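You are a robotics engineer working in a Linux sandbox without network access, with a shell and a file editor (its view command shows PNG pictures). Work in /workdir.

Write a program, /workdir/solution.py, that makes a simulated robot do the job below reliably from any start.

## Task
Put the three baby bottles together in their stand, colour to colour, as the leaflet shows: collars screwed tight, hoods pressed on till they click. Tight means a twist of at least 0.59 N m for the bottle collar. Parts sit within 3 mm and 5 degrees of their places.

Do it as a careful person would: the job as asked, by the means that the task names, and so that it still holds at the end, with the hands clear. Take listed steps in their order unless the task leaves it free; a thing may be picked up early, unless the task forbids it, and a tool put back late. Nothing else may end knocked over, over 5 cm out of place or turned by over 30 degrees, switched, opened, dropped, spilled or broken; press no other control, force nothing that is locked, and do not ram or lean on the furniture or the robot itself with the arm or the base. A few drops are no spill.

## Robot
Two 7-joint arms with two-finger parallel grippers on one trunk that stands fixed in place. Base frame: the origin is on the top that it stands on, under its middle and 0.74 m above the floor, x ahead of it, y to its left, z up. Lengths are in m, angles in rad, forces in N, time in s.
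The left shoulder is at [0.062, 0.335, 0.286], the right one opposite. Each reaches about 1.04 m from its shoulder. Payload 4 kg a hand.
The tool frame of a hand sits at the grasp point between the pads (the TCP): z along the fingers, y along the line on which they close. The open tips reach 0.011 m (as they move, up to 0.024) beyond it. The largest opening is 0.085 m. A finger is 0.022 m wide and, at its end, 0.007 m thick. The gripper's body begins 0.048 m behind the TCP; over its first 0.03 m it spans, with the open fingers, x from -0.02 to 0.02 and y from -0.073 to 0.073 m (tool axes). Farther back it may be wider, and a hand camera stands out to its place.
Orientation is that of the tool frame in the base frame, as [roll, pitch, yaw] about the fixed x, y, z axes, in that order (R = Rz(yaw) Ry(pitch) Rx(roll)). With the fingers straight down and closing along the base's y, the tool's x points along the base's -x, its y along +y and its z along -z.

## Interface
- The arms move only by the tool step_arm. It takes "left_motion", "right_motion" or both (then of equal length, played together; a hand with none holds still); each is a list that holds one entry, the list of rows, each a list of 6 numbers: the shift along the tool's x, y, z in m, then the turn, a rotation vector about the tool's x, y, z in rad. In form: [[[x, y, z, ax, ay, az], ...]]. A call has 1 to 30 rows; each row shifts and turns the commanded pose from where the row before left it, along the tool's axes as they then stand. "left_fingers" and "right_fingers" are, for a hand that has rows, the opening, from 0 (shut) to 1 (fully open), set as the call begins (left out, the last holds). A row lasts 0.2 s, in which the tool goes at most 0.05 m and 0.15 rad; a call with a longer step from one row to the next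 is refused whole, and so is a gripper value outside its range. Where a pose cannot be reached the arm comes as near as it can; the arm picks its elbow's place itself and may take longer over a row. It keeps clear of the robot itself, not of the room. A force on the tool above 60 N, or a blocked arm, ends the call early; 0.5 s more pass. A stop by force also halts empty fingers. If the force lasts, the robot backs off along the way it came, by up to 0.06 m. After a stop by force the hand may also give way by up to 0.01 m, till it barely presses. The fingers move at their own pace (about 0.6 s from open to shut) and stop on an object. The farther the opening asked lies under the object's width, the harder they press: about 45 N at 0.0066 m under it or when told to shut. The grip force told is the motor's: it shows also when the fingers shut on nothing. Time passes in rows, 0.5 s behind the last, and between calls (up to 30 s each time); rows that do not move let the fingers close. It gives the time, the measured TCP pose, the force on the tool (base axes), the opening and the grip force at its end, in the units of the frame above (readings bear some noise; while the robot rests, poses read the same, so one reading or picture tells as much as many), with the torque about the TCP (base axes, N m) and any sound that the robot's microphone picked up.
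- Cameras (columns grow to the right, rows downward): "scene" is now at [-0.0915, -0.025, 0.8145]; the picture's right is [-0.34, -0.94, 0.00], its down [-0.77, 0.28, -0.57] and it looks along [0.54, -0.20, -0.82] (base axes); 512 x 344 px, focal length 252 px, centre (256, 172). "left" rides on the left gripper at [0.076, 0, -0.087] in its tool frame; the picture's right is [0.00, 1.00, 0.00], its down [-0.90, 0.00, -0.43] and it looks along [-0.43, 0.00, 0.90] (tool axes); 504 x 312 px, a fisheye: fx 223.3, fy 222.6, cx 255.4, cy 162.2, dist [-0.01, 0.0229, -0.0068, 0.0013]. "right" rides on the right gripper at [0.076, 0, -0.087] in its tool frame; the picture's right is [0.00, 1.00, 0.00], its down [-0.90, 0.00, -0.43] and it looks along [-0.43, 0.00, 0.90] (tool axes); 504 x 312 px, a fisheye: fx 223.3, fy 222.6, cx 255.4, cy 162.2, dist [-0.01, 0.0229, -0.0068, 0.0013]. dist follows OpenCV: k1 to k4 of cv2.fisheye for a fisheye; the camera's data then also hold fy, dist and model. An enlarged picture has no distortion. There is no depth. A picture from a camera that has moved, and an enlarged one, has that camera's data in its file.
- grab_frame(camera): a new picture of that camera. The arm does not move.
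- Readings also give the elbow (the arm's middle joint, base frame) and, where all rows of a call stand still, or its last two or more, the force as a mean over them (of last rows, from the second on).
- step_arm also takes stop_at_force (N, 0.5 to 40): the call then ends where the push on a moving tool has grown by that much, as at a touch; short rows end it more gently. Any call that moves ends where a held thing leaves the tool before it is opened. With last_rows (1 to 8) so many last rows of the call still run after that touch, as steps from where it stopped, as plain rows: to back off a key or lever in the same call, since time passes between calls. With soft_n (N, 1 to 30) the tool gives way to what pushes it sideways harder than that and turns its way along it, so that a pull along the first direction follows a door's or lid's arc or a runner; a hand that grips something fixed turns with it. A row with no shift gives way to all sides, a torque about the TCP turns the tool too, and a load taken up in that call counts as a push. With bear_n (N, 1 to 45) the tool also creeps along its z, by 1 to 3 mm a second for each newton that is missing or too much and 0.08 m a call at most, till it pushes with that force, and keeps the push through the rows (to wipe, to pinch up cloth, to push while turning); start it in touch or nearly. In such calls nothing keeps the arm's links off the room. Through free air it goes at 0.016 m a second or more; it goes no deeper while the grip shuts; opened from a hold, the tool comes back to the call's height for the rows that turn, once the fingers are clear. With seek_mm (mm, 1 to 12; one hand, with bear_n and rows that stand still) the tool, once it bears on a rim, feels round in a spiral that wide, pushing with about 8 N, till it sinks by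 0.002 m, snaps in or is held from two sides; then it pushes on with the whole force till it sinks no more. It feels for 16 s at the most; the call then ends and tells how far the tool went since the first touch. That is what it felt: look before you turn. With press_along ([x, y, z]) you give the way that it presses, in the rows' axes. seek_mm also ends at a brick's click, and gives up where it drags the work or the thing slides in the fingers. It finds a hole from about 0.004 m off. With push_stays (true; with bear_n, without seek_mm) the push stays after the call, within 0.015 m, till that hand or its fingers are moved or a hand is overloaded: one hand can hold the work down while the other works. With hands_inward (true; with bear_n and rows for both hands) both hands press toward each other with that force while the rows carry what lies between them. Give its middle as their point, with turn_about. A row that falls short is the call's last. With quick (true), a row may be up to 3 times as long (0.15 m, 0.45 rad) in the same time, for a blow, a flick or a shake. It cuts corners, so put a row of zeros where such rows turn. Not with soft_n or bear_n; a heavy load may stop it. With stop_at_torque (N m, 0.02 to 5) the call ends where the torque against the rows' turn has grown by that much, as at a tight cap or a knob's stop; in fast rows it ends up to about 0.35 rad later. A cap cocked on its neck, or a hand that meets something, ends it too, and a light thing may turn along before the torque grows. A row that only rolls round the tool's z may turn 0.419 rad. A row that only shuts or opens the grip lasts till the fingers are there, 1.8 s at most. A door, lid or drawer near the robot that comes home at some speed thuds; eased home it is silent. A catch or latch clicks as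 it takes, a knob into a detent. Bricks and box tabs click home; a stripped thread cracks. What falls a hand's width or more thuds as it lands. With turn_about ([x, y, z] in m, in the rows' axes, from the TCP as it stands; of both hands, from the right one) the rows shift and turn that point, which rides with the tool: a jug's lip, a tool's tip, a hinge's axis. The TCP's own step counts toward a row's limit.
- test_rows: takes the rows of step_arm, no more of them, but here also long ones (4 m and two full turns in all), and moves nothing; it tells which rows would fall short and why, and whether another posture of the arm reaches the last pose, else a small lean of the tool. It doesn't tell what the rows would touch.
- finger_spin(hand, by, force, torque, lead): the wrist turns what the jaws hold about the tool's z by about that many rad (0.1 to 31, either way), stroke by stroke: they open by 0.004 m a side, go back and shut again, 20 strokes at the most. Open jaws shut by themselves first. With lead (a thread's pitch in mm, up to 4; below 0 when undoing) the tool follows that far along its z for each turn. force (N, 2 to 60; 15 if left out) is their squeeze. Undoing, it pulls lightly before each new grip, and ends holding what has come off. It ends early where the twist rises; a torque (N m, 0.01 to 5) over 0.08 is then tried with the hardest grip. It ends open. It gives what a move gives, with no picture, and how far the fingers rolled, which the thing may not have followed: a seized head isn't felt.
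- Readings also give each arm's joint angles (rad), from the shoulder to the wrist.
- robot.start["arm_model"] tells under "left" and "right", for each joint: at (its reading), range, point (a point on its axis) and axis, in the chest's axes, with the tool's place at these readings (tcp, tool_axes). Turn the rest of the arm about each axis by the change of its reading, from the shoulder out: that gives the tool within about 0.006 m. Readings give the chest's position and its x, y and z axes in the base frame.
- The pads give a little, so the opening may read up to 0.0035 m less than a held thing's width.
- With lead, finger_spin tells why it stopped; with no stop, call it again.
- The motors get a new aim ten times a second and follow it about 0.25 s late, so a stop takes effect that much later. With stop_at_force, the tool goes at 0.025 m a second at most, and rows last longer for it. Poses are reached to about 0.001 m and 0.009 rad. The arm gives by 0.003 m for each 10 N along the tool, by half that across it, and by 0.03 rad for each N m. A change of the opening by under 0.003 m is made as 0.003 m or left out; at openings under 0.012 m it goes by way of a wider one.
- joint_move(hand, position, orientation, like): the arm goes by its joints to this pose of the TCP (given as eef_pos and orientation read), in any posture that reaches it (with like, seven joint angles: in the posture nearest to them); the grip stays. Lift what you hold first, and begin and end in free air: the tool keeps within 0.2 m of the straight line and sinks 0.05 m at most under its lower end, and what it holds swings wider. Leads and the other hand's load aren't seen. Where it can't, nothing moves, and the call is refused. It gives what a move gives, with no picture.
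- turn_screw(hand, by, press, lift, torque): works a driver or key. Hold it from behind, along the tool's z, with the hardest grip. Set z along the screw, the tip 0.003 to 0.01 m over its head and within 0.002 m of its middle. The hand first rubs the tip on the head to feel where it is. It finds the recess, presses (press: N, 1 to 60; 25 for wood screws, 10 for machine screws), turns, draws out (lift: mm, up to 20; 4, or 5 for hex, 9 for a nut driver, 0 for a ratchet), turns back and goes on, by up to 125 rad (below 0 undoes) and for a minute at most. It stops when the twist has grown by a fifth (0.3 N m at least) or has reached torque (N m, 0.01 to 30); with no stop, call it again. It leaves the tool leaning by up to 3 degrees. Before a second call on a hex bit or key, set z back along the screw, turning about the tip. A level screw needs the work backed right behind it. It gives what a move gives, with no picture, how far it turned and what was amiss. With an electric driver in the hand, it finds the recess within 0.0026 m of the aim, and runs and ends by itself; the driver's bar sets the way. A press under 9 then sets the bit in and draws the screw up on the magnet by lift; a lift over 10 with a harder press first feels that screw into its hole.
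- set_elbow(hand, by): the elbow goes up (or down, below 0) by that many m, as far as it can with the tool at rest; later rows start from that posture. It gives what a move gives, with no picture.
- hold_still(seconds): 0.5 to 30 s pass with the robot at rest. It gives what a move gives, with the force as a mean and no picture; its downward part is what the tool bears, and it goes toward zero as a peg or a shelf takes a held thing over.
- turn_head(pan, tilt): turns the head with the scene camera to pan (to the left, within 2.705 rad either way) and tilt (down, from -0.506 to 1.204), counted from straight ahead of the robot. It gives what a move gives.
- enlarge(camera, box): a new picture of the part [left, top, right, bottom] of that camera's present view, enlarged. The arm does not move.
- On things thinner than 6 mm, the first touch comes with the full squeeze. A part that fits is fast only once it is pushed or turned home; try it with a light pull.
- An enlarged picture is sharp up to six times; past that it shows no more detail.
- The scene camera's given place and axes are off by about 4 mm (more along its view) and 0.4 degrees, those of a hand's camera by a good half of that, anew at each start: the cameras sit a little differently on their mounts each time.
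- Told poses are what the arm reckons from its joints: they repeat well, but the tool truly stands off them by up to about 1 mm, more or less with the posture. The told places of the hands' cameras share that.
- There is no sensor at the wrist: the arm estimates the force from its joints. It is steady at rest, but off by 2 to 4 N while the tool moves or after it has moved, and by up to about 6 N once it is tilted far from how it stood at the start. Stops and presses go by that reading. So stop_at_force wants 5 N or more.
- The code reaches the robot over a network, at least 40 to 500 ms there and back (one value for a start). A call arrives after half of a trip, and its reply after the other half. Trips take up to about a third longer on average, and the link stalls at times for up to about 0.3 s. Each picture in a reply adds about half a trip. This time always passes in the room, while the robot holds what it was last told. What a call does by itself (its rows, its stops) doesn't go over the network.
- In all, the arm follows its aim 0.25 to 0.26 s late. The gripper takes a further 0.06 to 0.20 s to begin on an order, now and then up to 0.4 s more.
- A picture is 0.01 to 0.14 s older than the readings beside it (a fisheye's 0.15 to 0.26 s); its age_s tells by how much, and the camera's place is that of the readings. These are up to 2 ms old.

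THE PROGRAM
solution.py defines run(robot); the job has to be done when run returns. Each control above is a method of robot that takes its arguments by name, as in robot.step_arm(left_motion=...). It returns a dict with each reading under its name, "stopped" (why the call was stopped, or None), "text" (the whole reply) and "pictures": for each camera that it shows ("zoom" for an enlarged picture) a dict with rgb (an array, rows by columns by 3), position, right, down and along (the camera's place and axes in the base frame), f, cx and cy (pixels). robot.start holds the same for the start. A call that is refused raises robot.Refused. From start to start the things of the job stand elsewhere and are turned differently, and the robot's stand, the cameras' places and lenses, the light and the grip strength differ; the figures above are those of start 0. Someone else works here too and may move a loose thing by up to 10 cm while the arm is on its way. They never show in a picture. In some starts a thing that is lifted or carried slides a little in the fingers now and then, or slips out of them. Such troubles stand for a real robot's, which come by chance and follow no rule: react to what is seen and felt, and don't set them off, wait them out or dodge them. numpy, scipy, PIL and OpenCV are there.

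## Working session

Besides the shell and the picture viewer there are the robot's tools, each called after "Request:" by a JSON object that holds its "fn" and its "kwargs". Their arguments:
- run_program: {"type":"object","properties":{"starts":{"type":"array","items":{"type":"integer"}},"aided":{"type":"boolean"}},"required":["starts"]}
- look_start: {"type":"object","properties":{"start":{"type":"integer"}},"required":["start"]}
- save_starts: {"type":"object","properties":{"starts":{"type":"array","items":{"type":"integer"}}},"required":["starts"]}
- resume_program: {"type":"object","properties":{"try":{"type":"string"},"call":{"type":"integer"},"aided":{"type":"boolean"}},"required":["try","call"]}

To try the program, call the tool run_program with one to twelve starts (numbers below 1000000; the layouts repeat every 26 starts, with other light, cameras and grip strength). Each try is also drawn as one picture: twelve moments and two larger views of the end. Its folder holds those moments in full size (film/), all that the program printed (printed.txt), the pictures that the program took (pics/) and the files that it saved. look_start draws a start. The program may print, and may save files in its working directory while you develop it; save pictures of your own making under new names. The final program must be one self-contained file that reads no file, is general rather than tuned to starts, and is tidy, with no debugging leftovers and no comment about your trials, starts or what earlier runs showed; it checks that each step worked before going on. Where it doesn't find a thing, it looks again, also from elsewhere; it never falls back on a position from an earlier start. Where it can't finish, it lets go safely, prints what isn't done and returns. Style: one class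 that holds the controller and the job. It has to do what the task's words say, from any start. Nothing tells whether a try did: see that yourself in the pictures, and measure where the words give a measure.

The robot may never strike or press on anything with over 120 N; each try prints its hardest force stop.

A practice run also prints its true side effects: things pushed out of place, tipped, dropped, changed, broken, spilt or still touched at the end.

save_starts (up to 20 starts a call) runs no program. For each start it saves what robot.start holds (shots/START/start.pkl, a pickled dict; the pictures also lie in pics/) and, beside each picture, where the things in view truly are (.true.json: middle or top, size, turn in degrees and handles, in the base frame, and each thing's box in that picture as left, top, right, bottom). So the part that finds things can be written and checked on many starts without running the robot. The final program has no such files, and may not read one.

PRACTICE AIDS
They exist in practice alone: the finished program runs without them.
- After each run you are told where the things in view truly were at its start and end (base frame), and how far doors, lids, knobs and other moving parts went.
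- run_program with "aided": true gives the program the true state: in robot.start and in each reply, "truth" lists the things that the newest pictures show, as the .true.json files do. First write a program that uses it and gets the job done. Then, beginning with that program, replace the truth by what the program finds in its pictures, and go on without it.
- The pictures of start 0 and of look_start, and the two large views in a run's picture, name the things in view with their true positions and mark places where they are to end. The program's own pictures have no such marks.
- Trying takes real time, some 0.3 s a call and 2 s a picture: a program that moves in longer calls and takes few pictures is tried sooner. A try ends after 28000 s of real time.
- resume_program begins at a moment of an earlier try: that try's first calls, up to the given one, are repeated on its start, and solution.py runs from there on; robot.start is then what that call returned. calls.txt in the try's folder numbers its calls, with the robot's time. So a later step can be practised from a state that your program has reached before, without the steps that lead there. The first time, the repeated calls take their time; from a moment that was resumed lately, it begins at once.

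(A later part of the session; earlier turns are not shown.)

```bash
cd /workdir; awk '/#11[0-9] /{f=1} /== recover/{if(f)exit} f' runs/022_start47/log.txt | awk '/== take amber/{f=1} f' | cut -c1-150 | sed 's/ T([^)]*)//' | head -42; echo; awk '/== recover/{exit} {a[NR]=$0} END{for(i=NR-9;i<NR;i++)print a[i]}' runs/022_start48/log.txt | cut -c1-170; grep -A1 "== search" runs/022_start48/log.txt | grep -v "== s" | cut -c1-420
```

```text
== take amber teat (294 -78 0) 0.07 0.0
  #125 sl11 fing=42 p(293.8 -77.6 106.1) y0.07 t0.00 F(-1 0 0) w41.6 g0
  FIT32@126 loc amber teat s0.99 v1.00 x(302.4 -66.9) err(-0.6 0.1) dz0.0 tilt0 
  #127 sl3  p(302.3 -66.6 76.8) y0.07 t0.00 F(-3 2 1) w41.6 g0
  #128 sl3 forc=12 p(302.6 -67.0 35.4) y0.07 t0.00 F(-3 2 2) w41.6 g0
  #129 sl2 fing=14 p(302.7 -67.0 35.6) y0.07 t0.00 F(-3 2 2) w23.5 g33
  FIT33@130 took amber teat s0.98 v0.76 x(0.1 0.3) err(-0.9 -1.0) dz-0.0 tilt0 3p(-0.0 0.0 0.1) 4p(-0.2 -0.0 0.3 -0.1) 0.98
  #131 sl4  p(302.4 -66.9 95.8) y0.07 t0.00 F(-2 1 -1) w23.5 g33
== put blue -1.17 0.0
  #132 sl12  p(230.9 -77.5 210.0) y-1.17 t-0.00 F(-1 1 -0) w23.5 g34
  FIT34@133 loc blue bottle s0.63 v1.00 x(216.3 -46.6 214.8 -40.8) err(1.3 -5.6) dz0.0 tilt0 
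  TRUE stand(215 -40) y-90 t0 z0.0; bottle(215 -41) y-15 t0 z0.006;
  FIT35@134 slid amber teat s0.84 v0.76 x(0.0 -0.1) err(-0.4 1.0) dz0.3 tilt0 3p(0.3 0.0 -0.5) 4p(0.7 -0.0 -1.1 0.3) 0.85
  #135 sl8  p(216.2 -47.6 158.9) y-1.18 t0.00 F(-1 1 0) w23.5 g33
  #136 sl3  p(216.3 -47.7 159.0) y-1.18 t0.00 F(-1 1 0) w23.5 g33
  #137 sl3  p(216.8 -46.6 159.0) y-1.18 t0.00 F(-2 -0 1) w23.5 g33
  #138 sl3  p(217.3 -47.3 159.1) y-1.18 t-0.00 F(-2 1 1) w23.5 g33
  #139 sl3  p(216.1 -47.6 158.9) y-1.18 t0.00 F(-2 1 1) w23.5 g33
  #140 sl3  p(216.0 -46.3 158.7) y-1.18 t0.00 F(-1 1 0) w23.2 g33
  #141 sl3  p(217.3 -47.2 158.6) y-1.18 t-0.00 F(-1 0 1) w23.2 g33
  #142 sl3 forc=7 p(217.9 -48.8 150.3) y-1.18 t0.00 F(-1 -0 1) w23.5 g33 stopped in row 3 (left hand): the force on the tool chang
  #143 sl3  p(217.7 -48.2 175.7) y-1.18 t0.00 F(-2 1 -0) w23.5 g34
  #144 sl4  p(230.6 -77.8 211.2) y-1.17 t-0.00 F(-3 2 1) w23.5 g33
  FIT36@145 loc blue bottle s0.66 v1.00 x(216.3 -43.7 215.0 -40.1) err(0.3 -3.7) dz0.0 tilt0 
  TRUE stand(215 -40) y-90 t0 z0.0; bottle(216 -40) y-16 t0 z0.006;
  FIT37@146 slid amber teat s0.84 v0.76 x(0.0 0.1) err(-0.7 0.7) dz-0.4 tilt0 3p(0.3 -0.0 -0.4) 4p(0.7 -0.0 -1.2 0.4) 0.84
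  #147 sl8  p(217.0 -44.8 158.3) y-1.18 t-0.00 F(-3 -0 2) w23.5 g33
  #148 sl3  p(217.0 -44.8 158.4) y-1.18 t-0.00 F(-3 -0 2) w23.5 g33
  #149 sl3  p(216.6 -43.9 158.3) y-1.18 t0.00 F(-3 0 1) w23.5 g33
  #150 sl3 forc=7 p(216.5 -45.1 149.9) y-1.18 t0.00 F(-2 0 2) w23.5 g33 stopped in row 3 (left hand): the force on the tool chang
  #151 sl3  p(216.1 -45.0 175.8) y-1.18 t0.00 F(-2 0 -1) w23.5 g33
  #152 sl4  p(231.5 -77.3 211.1) y-1.18 t0.00 F(-2 2 0) w23.5 g33
  FIT38@153 loc blue bottle s0.68 v1.00 x(215.6 -43.1 214.7 -40.1) err(-0.4 -3.1) dz0.0 tilt0 
  TRUE stand(215 -40) y-90 t0 z0.0; bottle(216 -40) y-16 t0 z0.006;
  FIT39@154 slid amber teat s0.83 v0.75 x(-0.2 1.6) err(0.5 -0.7) dz3.1 tilt7 3p(-1.3 -0.0 1.9) 4p(2.6 0.0 -5.1 4.3) 0.87
  #155 sl8  p(216.0 -45.3 156.6) y-1.17 t-0.00 F(-1 2 -0) w23.5 g33
  #156 sl3  p(215.7 -44.2 156.6) y-1.17 t-0.00 F(-2 3 -1) w23.5 g33
  #157 sl3  p(216.8 -44.9 156.6) y-1.17 t-0.00 F(-1 2 0) w23.5 g33
  #158 sl3 forc=7 p(217.7 -45.5 150.2) y-1.17 t-0.00 F(-2 1 2) w23.5 g34 stopped in row 2 (left hand): the force on the tool chan
  #159 sl3  p(216.5 -45.1 173.5) y-1.17 t-0.00 F(-1 1 -0) w23.5 g34
  #160 sl4  p(230.0 -78.1 209.1) y-1.17 t-0.00 F(-0 1 1) w23.5 g33
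  FIT40@161 loc blue bottle s0.67 v1.00 x(215.7 -43.3 214.7 -40.1) err(-0.3 -3.3) dz0.0 tilt0 

  TRUE stand(571 -113) y2 t0 z0.0; bottle(572 -113) y121 t0 z0.006; teat(573 -113) y-37 t0 z0.109;
== take amber teat (577 -245 0) 0.17 0.0
  #137 sr7 fing=42 p(576.2 -245.3 105.9) y0.17 t-0.00 F(-0 1 2) T(-0.01 0.04 0.15) w41.9 g0
  FIT31@138 loc amber teat s0.99 v1.00 x(577.6 -247.1) err(-0.4 -0.1) dz0.0 tilt0 
  #139 sr3  p(577.9 -247.0 78.0) y0.16 t0.00 F(-1 -0 1) T(0.04 0.14 0.11) w41.9 g0
  #140 sr3 forc=12 p(578.0 -246.8 35.3) y0.17 t0.00 F(-2 -2 -0) T(0.31 -0.25 0.14) w41.9 g0
  #141 sr2 fing=14 p(578.0 -246.8 35.4) y0.17 t0.00 F(-2 -1 -0) T(0.29 -0.25 0.14) w14.0 g0
  #142 sr1 fing=42 p(578.0 -246.8 35.3) y0.17 t0.00 F(-3 -1 -0) T(0.29 -0.26 0.14) w41.9 g0
  #143 sr4  p(577.5 -246.2 105.8) y0.17 t0.00 F(-1 -2 1) T(0.34 -0.02 0.08) w41.9 g0
     p bottle(875 -85) 0.87 e3; b hood(486 -319) 0.84 e4; g hood(248 57) 0.83 e2; g bottle(749 -104) 0.83 e2; p hood(174 -172) 0.82 e2; b bottle(764 -331) 0.79 e3; b collar(221 -59) 0.74 e2; a teat(305 -130) 0.73 e3; a teat(664 -278) 0.73 e2; g collar(553 -19) 0.72 e2; p collar(368 -227) 0.71 e3; a teat(577 -245) 0.71 e3
--
     b hood(486 -319) 0.85 e4; g hood(248 57) 0.83 e2; p hood(174 -172) 0.82 e2; b collar(221 -59) 0.73 e2; g collar(553 -19) 0.71 e2; p collar(368 -227) 0.71 e3; a teat(499 -217) 0.67 e3
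```

```bash
cd /workdir && wc -l job.py && sed -n 1,420p job.py
```

```text
1122 job.py
"""Puts three baby bottles together in their stand: bottles, teats, collars, hoods."""
from itertools import product
from types import SimpleNamespace as Thing

import cv2
import numpy as np
from scipy.spatial import ConvexHull
from scipy.spatial.transform import Rotation

UP = np.array([0., 0., 1.])
HANDS = ('left', 'right')
COLOURS = ('pink', 'blue', 'green')
KINDS = ('bottle', 'teat', 'collar', 'hood')

# Colours as points of the log-chromaticity plane, counted from grey.
GREY = np.array([-.01, -.06])
TINTS = {'pink': (.40, .03), 'blue': (-.39, -.54), 'green': (-.41, .21), 'amber': (.16, .52)}

# Round things as (radius, height) outlines. The dome is what shows of a teat above its collar.
OUTLINES = {
    'bottle': [(.023, 0), (.025, .003), (.025, .082), (.017, .095), (.017, .109)],
    'teat': [(.0125, 0), (.0125, .006), (.017, .006), (.017, .008), (.0125, .008), (.012, .016), (.009, .023),
             (.005, .027), (.0055, .034), (.003, .041)],
    'collar': [(.0235, 0), (.0235, .011), (.0208, .011), (.0208, .0165)],
    'hood': [(.023, 0), (.023, .040), (.020, .044)],
    'ring': [(.0339, 0), (.0339, 0)]}
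OUTLINES['dome'] = [(.0122, .011)] + OUTLINES['teat'][5:]
BORES = {'collar': [(.0131, .0165), (.0183, 0)], 'ring': [(.0274, 0), (.05, 0)]}
BAND = (.036, .075)
COLUMNS = {'bottle': [(.025, .088), (.018, .109)], 'teat': [(.017, .008), (.0125, .024), (.006, .041)],
           'collar': [(.0235, .017)], 'hood': [(.023, .044)]}
SEATS = {'ring': .034, 'bottle': .006, 'teat': .109, 'collar': .103, 'hood': .114}
RESTS = {**SEATS, 'collar': .109, 'hood': .119}  # before they are screwed down or pressed home
STAND = (.25, .08, .034)
PITCH = .081
THREAD = .0035 / (2 * np.pi)
SHEET = (.42, .134, .265)  # the leaflet's width, how far it leans back, and its height
CIRCLE = np.array([[np.cos(a), np.sin(a)] for a in np.linspace(0, 2 * np.pi, 40, endpoint=False)])

# How parts are held: the fingertips' height over the foot, the width there, and the openings around it and on it.
GRIPS = {'bottle': Thing(tips=.050, width=.050, around=.068, shut=.040),
         'teat': Thing(tips=.0115, width=.024, around=.042, shut=.014),
         'collar': Thing(tips=.0017, width=.047, around=.062, shut=.030),
         'hood': Thing(tips=.016, width=.044, around=.062, shut=.040),
         'crown': Thing(tips=.044, width=0., around=0., shut=0.)}
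UPPER_ARM, FOREARM, HAND = .4208, .3143, .310
READY = [0, 0, 1.35, 0, 1.75, 0]
PARKED = [0, 0, .35, 0, 1.9, 0]
TILTS = np.radians([-30, -20, -10, 0, 8, 16, 24, 32, 40])
ROLLS = np.linspace(-2.8, 2.8, 41)
STILL = [0.] * 6


# ---------------------------------------------------------------- geometry

def unit(v):
    return v / (np.linalg.norm(v, axis=-1, keepdims=True) + 1e-12)


def wrap(angle):
    return (angle + np.pi) % (2 * np.pi) - np.pi


def level(angle):
    return np.stack([np.cos(angle), np.sin(angle), 0 * angle], -1)


def turned(vector):
    return Rotation.from_rotvec(vector).as_matrix()


def frames(yaw, tilt):
    """Tool axes, as columns, with the camera's side toward yaw and the fingers tilted that way from straight down."""
    yaw, tilt = np.broadcast_arrays(yaw, tilt)
    c, s = np.cos(tilt)[..., None], np.sin(tilt)[..., None]
    return np.stack([level(yaw) * c + UP * s, level(yaw - np.pi / 2), level(yaw) * s - UP * c], -1)


def tip_reach(opening):
    return .011 + .0545 * (np.sqrt(1 - ((opening / 2 - .0048) / .0572) ** 2) - .752)


def grip_point(kind, foot, yaw, tilt):
    """Where the TCP is when the pads' ends hold an upright part."""
    grip = GRIPS[kind]
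    pinch = foot + UP * np.asarray(grip.tips + .006 * np.cos(tilt) + .011 * abs(np.sin(tilt)))[..., None]
    return pinch - frames(yaw, tilt)[..., 2] * (tip_reach(grip.width) - .006)


def screw_point(foot, yaw, tilt):
    """Where the TCP is when the pads cover the whole rim of a collar on its bottle."""
    return grip_point('collar', foot - UP * (.0047 + .011 * abs(np.sin(tilt))), yaw, tilt)


def hand_balls(opening):
    """The hand as balls (x, y, z, radius) in the tool frame."""
    a, tip, knuckle = opening / 2, tip_reach(opening), .029 + .31 * opening
    half = [(x, a + .0035, tip - z, .004) for x in (-.007, .007) for z in (.004, .016)]
    half += [(0, a + .006, tip - .024, .01), (0, a + .017, tip - .046, .013), (0, knuckle, -.05, .018),
             (0, knuckle, -.075, .018), (.06, .033, -.155, .024)]
    middle = [(0, 0, -.072, .024), (0, 0, -.115, .044), (0, 0, -.16, .046), (.083, 0, -.097, .027), (.06, 0, -.155, .024),
              (-.045, 0, -.11, .03), (0, 0, -.21, .05), (0, 0, -.26, .05), (0, 0, -HAND, .055)]
    return np.array(half + [(x, -y, z, r) for x, y, z, r in half] + middle)


def finger_blocks(opening):
    """The corners of blocks, in the tool frame, that cover the fingers and the palm."""
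    a, tip = opening / 2, tip_reach(opening)
    blocks = [np.array(list(product((-.022, .022), (-.075, .075), (-.046, -.08))))]
    for side in (-1, 1):
        blocks.append(np.array(list(product((-.0122, .0122), (side * (a - .001), side * (a + .016)), (tip + .0012, tip - .04)))))
        blocks.append(np.array([(x, side * y, z) for x in (-.021, .021) for y, z in
                                ((a + .002, tip - .035), (a + .034, tip - .035), (.075, -.06), (.005, -.06))]))
    return blocks


def to_segment(points, a, b):
    share = np.clip(((points - a) * (b - a)).sum(-1) / ((b - a) ** 2).sum(-1), 0, 1)
    return np.linalg.norm(points - a - share[..., None] * (b - a), axis=-1)


def outside(*gaps):
    """The distance to a solid, from the distances to its faces."""
    gaps = np.array(np.broadcast_arrays(*gaps))
    return np.linalg.norm(np.maximum(gaps, 0), axis=0) + np.minimum(gaps.max(0), 0)


def solid(kind, colour, foot, axis=UP):
    return Thing(kind=kind, colour='amber' if kind in ('teat', 'dome') else colour, foot=np.array(foot, float), axis=axis)


def circles(outline, foot, axis):
    a = unit(np.cross(axis, [1., 0, 0] if abs(axis[0]) < .9 else [0, 1., 0]))
    r, h = np.array(outline, float).T
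    return foot + h[:, None, None] * axis + r[:, None, None] * (CIRCLE @ np.array([a, np.cross(axis, a)]))


def rims(thing):
    return circles(OUTLINES[thing.kind], thing.foot, thing.axis)


def sheet_points(poses, across, upward):
    """Points of leaflets whose lower edges have their middles at (x, y, yaw); 0 to 1 spans the sheet."""
    x, y, yaw = (poses[..., i, None] for i in range(3))
    u, v = (across - .5) * SHEET[0], upward * SHEET[1]
    return np.stack([x + u * np.cos(yaw) - v * np.sin(yaw), y + u * np.sin(yaw) + v * np.cos(yaw),
                     upward * SHEET[2] + 0 * x], -1)


# ---------------------------------------------------------------- pictures

def bend(view, angle):
    return angle * (1 + sum(k * angle ** (2 * i + 2) for i, k in enumerate(view['dist'])))


def project(view, points):
    v = (points - view['position']) @ np.array([view['right'], view['down'], view['along']]).T
    if view.get('model') == 'fisheye':
        r = np.hypot(v[..., 0], v[..., 1]) + 1e-9
        scale = bend(view, np.minimum(np.arctan2(r, v[..., 2]), 1.6)) / r
    else:
        scale = 1 / np.maximum(v[..., 2], .01)
    return v[..., :2] * scale[..., None] * [view['f'], view.get('fy', view['f'])] + [view['cx'], view['cy']]


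def on_level(view, pixel, z):
    """The point at height z that a pixel shows."""
    xy = (np.asarray(pixel) - [view['cx'], view['cy']]) / [view['f'], view.get('fy', view['f'])]
    if view.get('model') == 'fisheye':
        angles = np.linspace(0, 1.5, 200)
        xy = unit(xy) * np.tan(np.interp(np.linalg.norm(xy), bend(view, angles), angles))
    ray = xy[0] * view['right'] + xy[1] * view['down'] + view['along']
    return view['position'] + ray * (z - view['position'][2]) / min(ray[2], -1e-3)


def sample(view, image, points):
    """An image's values at these points, and which of them are in the picture."""
    u, v = np.moveaxis(np.round(project(view, points)).astype(int), -1, 0)
    inside = (u >= 0) & (v >= 0) & (u < image.shape[1]) & (v < image.shape[0])
    return image[np.clip(v, 0, image.shape[0] - 1), np.clip(u, 0, image.shape[1] - 1)] * inside, inside


def tint(view, colour):
    """How strongly, from 0 to 1, each pixel shows this colour."""
    if 'chroma' not in view:
        rgb = cv2.GaussianBlur(view['rgb'].astype(np.float32), (0, 0), .6)
        r, g, b = np.moveaxis(np.log(rgb + 8), -1, 0)
        view['chroma'] = np.stack([(r - g) / 2 ** .5, (r + g - 2 * b) / 6 ** .5], -1) - GREY
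        view['light'] = rgb.max(-1)
    if colour not in view:
        a, b = TINTS[colour]
        along, across = np.moveaxis(view['chroma'] @ np.array([[a, -b], [b, a]]) / (a * a + b * b), -1, 0)
        along = along - 1.5 * np.maximum(abs(across) - .25 * along, 0)
        cast = np.clip(np.percentile(np.append(along[along < .45], 0), 80), 0, .25)
        share = np.clip((along - cast - .13) / .45, 0, 1).astype(np.float32)
        beside = cv2.dilate(view['light'] * share, np.ones((5, 5)))
        view[colour] = share * np.clip(3 * view['light'] / (beside + 1) - 1, 0, 1)
    return view[colour]


def paint(canvas, pixels, value):
    hull = cv2.convexHull(np.round(np.clip(pixels.reshape(-1, 2), -1e4, 1e4) * 64).astype(np.int32))
    cv2.fillConvexPoly(canvas, hull, value, cv2.LINE_AA, 6)


def silhouette(canvas, to_canvas, eye, things, colour):
    """Draws where these things, the farthest first, show the colour."""
    for thing in sorted(things, key=lambda t: t.kind == 'dome'):
        def fill(outline, value):
            edges = to_canvas(circles(outline, thing.foot, thing.axis))
            for i in range(max(len(edges) - 1, 1)):
                paint(canvas, edges[i:i + 2], value)
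        outline, value = OUTLINES[thing.kind], 255 * (thing.colour == colour)
        if thing.kind == 'bottle':
            low, high = [(.025, z) for z in BAND]
            height = (eye - thing.foot) @ thing.axis
            fill([(.025, STAND[2] - SEATS['bottle']), low], 0)
            fill([low, high], value)
            if not BAND[0] < height < BAND[1]:
                fill([high] + outline[2:] if height > BAND[1] else outline[:2] + [low], 0)
        else:
            fill(outline, value)
            if thing.kind in BORES:
                area, gap = cv2.intersectConvexConvex(*np.float32(to_canvas(circles(BORES[thing.kind], thing.foot, thing.axis))))
                if area > 0:
                    paint(canvas, gap, 0)
    return canvas.astype(np.float32) / 255


def match(view, colour, model, start, hidden=(), size=128, blurs=(5., 2.5, 1.2)):
    """Fits the things that model(x) lists to a picture; x holds lengths. Hidden blocks count for nothing.

    The score is the overlap between the drawn and the seen colour, from 0 to 1."""
    x = np.array(start, float)
    corners = np.concatenate([project(view, rims(t)).reshape(-1, 2) for t in model(x) if t.colour == colour])
    span = np.ptp(corners, axis=0).max()
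    scale = size / (1.5 * span + 4)
    shift = size / 2 - scale * (corners.min(0) + corners.max(0)) / 2
    warp = np.c_[np.eye(2) * scale, shift + scale / 2]
    source = tint(view, colour)
    seen = cv2.warpAffine(cv2.GaussianBlur(source, (0, 0), .4 / scale) if scale < .7 else source, warp, (size, size))
    free = cv2.warpAffine(np.full(source.shape, 255, np.uint8), warp, (size, size))

    def to_canvas(points):
        return project(view, points) * scale + shift

    def draw(x):
        return silhouette(np.zeros((size, size), np.uint8), to_canvas, view['position'], model(x), colour)

    def smooth(image, blur):
        return cv2.GaussianBlur(image * free, (0, 0), blur)

    for block in hidden:
        paint(free, to_canvas(block), 0)
    free = (free > 250).astype(np.float32)
    step = .05 / size
    for blur in blurs:
        soft = np.hypot(blur, .7 * scale)
        reach = cv2.getStructuringElement(cv2.MORPH_ELLIPSE, (int(size * .08 + 1.5 * soft) * 2 + 1,) * 2)
        near = cv2.dilate(draw(x), reach) > .5
        target = smooth(seen, blur)[near]
        for _ in range(5):
            slopes = [smooth(draw(x + d) - draw(x - d), soft)[near] / 2 for d in step * np.eye(len(x))]
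            system = np.column_stack(slopes + [smooth(draw(x), soft)[near]])
            normal = system.T @ system + 1e-3 * np.eye(len(x) + 1)
            *move, gain = np.linalg.solve(normal, system.T @ target)
            move = np.clip(step * np.array(move) / max(gain, .15), -.008, .008)
            x += move
            if abs(move).max() < .1 * step:
                break
    whole = draw(x)
    _, blobs = cv2.connectedComponents((seen * free > .3).astype(np.uint8))
    near |= np.isin(blobs, blobs[(whole > .5) & (blobs > 0)])
    drawn = smooth(whole, soft)[near] * np.clip(gain, .35 if model(x)[-1].kind == 'ring' else .85, 1)
    target = smooth(seen, blur)[near]
    return Thing(x=x, things=model(x), score=np.minimum(drawn, target).sum() / (np.maximum(drawn, target).sum() + 1e-6),
                 shown=(whole * free).sum() / (whole.sum() + 1e-6), pixels=span, canvas=(seen, whole, free))


def sightings(view, hidden=()):
    """The upright parts and the stand's rings that a picture shows, each with a score."""
    middles = {'bottle': .052, 'teat': .012, 'collar': .012, 'hood': .024, 'ring': SEATS['ring']}
    found = []
    for colour in TINTS:
        _, _, boxes, centres = cv2.connectedComponentsWithStats((tint(view, colour) > .3).astype(np.uint8))
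        for box, centre in zip(boxes[1:], centres[1:]):
            spot = on_level(view, centre, .03)
            width = max(box[2:4]) / np.ptp(project(view, circles([(.005, 0)], spot, UP))[0], axis=0).max() * .01
            if box[4] < 12 or not .02 < width < .13 or np.hypot(*spot[:2]) > 1.3:
                continue
            fits = []
            for kind in ['teat'] if colour == 'amber' else ['bottle', 'collar', 'hood', 'ring']:
                start = on_level(view, centre, middles[kind])[:2]
                if kind == 'bottle':
                    start += .012 * unit(start - view['position'][:2])
                z = SEATS['ring'] * (kind == 'ring')
                fits.append(match(view, colour, lambda x: [solid(kind, colour, [*x, z])], start, hidden, 48, (1.2,)))
            fit = max(fits, key=lambda f: f.score * (f.shown > .6))
            if fit.score > .5 and fit.shown > .6:
                thing = fit.things[0]
                thing.score = fit.score - .3 * (1 - fit.shown) - 1.5 / fit.pixels
                found.append(thing)
    return found


def find_leaflet(view, near):
    """The pose and score of the printed sheet of the leaflet's size that stands out best around a place."""
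    grey = cv2.GaussianBlur(np.log(view['rgb'].min(-1).astype(np.float32) + 15), (0, 0), .7)
    paper = cv2.morphologyEx(grey, cv2.MORPH_CLOSE, np.ones((3, 3)))
    strokes = cv2.dilate(cv2.morphologyEx(grey, cv2.MORPH_BLACKHAT, np.ones((7, 7))), np.ones((5, 5)))
    ink = cv2.blur(np.clip((strokes - .08) / .15, 0, 1), (5, 5))
    line = np.linspace(.05, .95, 10)
    face = [g.ravel() for g in np.meshgrid(line, line[::2] + .05)]

    def border(poses, gap):
        a, b = gap / SHEET[0], gap / np.hypot(*SHEET[1:])
        return sheet_points(poses, np.r_[line, line, 0 * line - a, 0 * line + 1 + a],
                            np.r_[0 * line - b, 0 * line + 1 + b, line, line])

    def score(poses, gap):
        (inner, a), (outer, b) = sample(view, paper, border(poses, -gap)), sample(view, paper, border(poses, gap))
        edge = (np.clip(inner - outer, -.1, .3) / .3 * a * b).mean(1)
        printed = sample(view, ink, sheet_points(poses, *face))[0].mean(1)
        return edge + printed - .5 * sample(view, ink, border(poses, .04))[0].mean(1)

    def grid(*spans):
        return np.stack(np.meshgrid(*spans), -1).reshape(-1, 3)

    poses = grid(np.arange(-.66, .67, .03), np.arange(-.66, .67, .03), np.arange(-np.pi, np.pi, .15))
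    poses = poses[poses[:, 1] * np.cos(poses[:, 2]) > poses[:, 0] * np.sin(poses[:, 2])] + [*near[:2], 0]
    for gap, keep, step in ((.02, 30, .012), (.012, 8, .005), (.006, 3, .002)):
        poses = poses[np.argsort(-score(poses, gap))[:keep]]
        poses = (poses[:, None] + grid(*[np.arange(-2, 3)] * 3) * [step, step, 4 * step]).reshape(-1, 3)
    scores = score(poses, .005)
    return poses[scores.argmax()], scores.max()


# ---------------------------------------------------------------- the robot at work

class BottleAssembler:
    def __init__(self, robot):
        self.robot = robot
        self.now = dict(robot.start)
        self.chest = np.array(self.now['chest position'])
        self.models = self.now['arm_model']
        self.shoulders = {h: self.chest + self.models[h]['point'][1] for h in HANDS}
        self.homes = {h: self.bearing(h, self.pose(h)[0]) for h in HANDS}
        self.lenses = {h: self.mounted(h, self.now['pictures'][h]) for h in HANDS}
        self.first_pan = self.now['head pan, tilt'][0]
        self.mount_errors = {}
        self.hand = None          # the arm that is out; the other is parked
        self.held = None          # the part in that hand, in the tool frame
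        self.seen = []            # sightings of loose parts and rings
        self.holes = {}           # colour: the middle of its ring
        self.fitted = {c: [] for c in COLOURS}
        self.fast = set()         # (kind, colour) of the collars that are tight and the hoods that have clicked
        self.sounds = ''
        self.leaflet = None
        self.open_air = [self.pose(h)[0][:2] + .1 * CIRCLE for h in HANDS]
        self.open_air += [self.shoulders[h][:2] + .1 * CIRCLE for h in HANDS]

    # ------------------------------------------------------------ readings

    def call(self, name, **arguments):
        reply = getattr(self.robot, name)(**arguments)
        self.now.update(reply)
        self.sounds += str(reply.get('heard') or '')
        return reply

    def pose(self, hand=None):
        hand = hand or self.hand
        return np.array(self.now[hand + '_eef_pos']), Rotation.from_euler('xyz', self.now[hand + '_orientation']).as_matrix()

    def stance(self):
        """The working hand's TCP, yaw and tilt."""
        point, axes = self.pose()
        return point, np.arctan2(axes[0, 1], -axes[1, 1]), np.arctan2(axes[2, 0], -axes[2, 2])

    def opening(self):
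        return self.now[self.hand + '_gripper_width']

    def gripping(self):
        return self.now[self.hand + '_finger_force'] > 4 and self.opening() > .005

    def force(self):
        return np.array(self.now[self.hand + '_wrist_force'])

    def twist(self, point, axis):
        """The torque on the tool about an axis through a point."""
        return (self.now[self.hand + '_ft_torque'] + np.cross(self.pose()[0] - point, self.force())) @ axis

    def bearing(self, hand, point):
        offset = point - self.shoulders[hand]
        return np.arctan2(offset[..., 1], offset[..., 0])

    def mounted(self, hand, view):
        """A hand camera's data in the tool frame."""
        point, axes = self.pose(hand)
        return {**view, 'position': (view['position'] - point) @ axes,
                **{k: view[k] @ axes for k in ('right', 'down', 'along')}}

    # ------------------------------------------------------------ what stands where

    def stack(self, colour):
        """The parts fitted in one hole, from the bottom up."""
        return [solid(kind, colour, [*self.holes[colour][:2], (SEATS if (kind, colour) in self.fast else RESTS)[kind]])
                for kind in self.fitted[colour]]

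    def stand(self):
        """The stand's middle and its long axis."""
        rings = np.array(list(self.holes.values()))
        return rings.mean(0), unit(rings[-1] - rings[0])

    def loose(self):
        """The best sighting of each part that is still to be fitted, and of each teat up to their number."""
        wanted = [(kind, 'amber' if kind == 'teat' else c) for c in COLOURS for kind in KINDS if kind not in self.fitted[c]]
        if self.held:
            wanted.remove((self.held.kind, self.held.colour))
        middle = self.stand()[0] if self.holes else None
```

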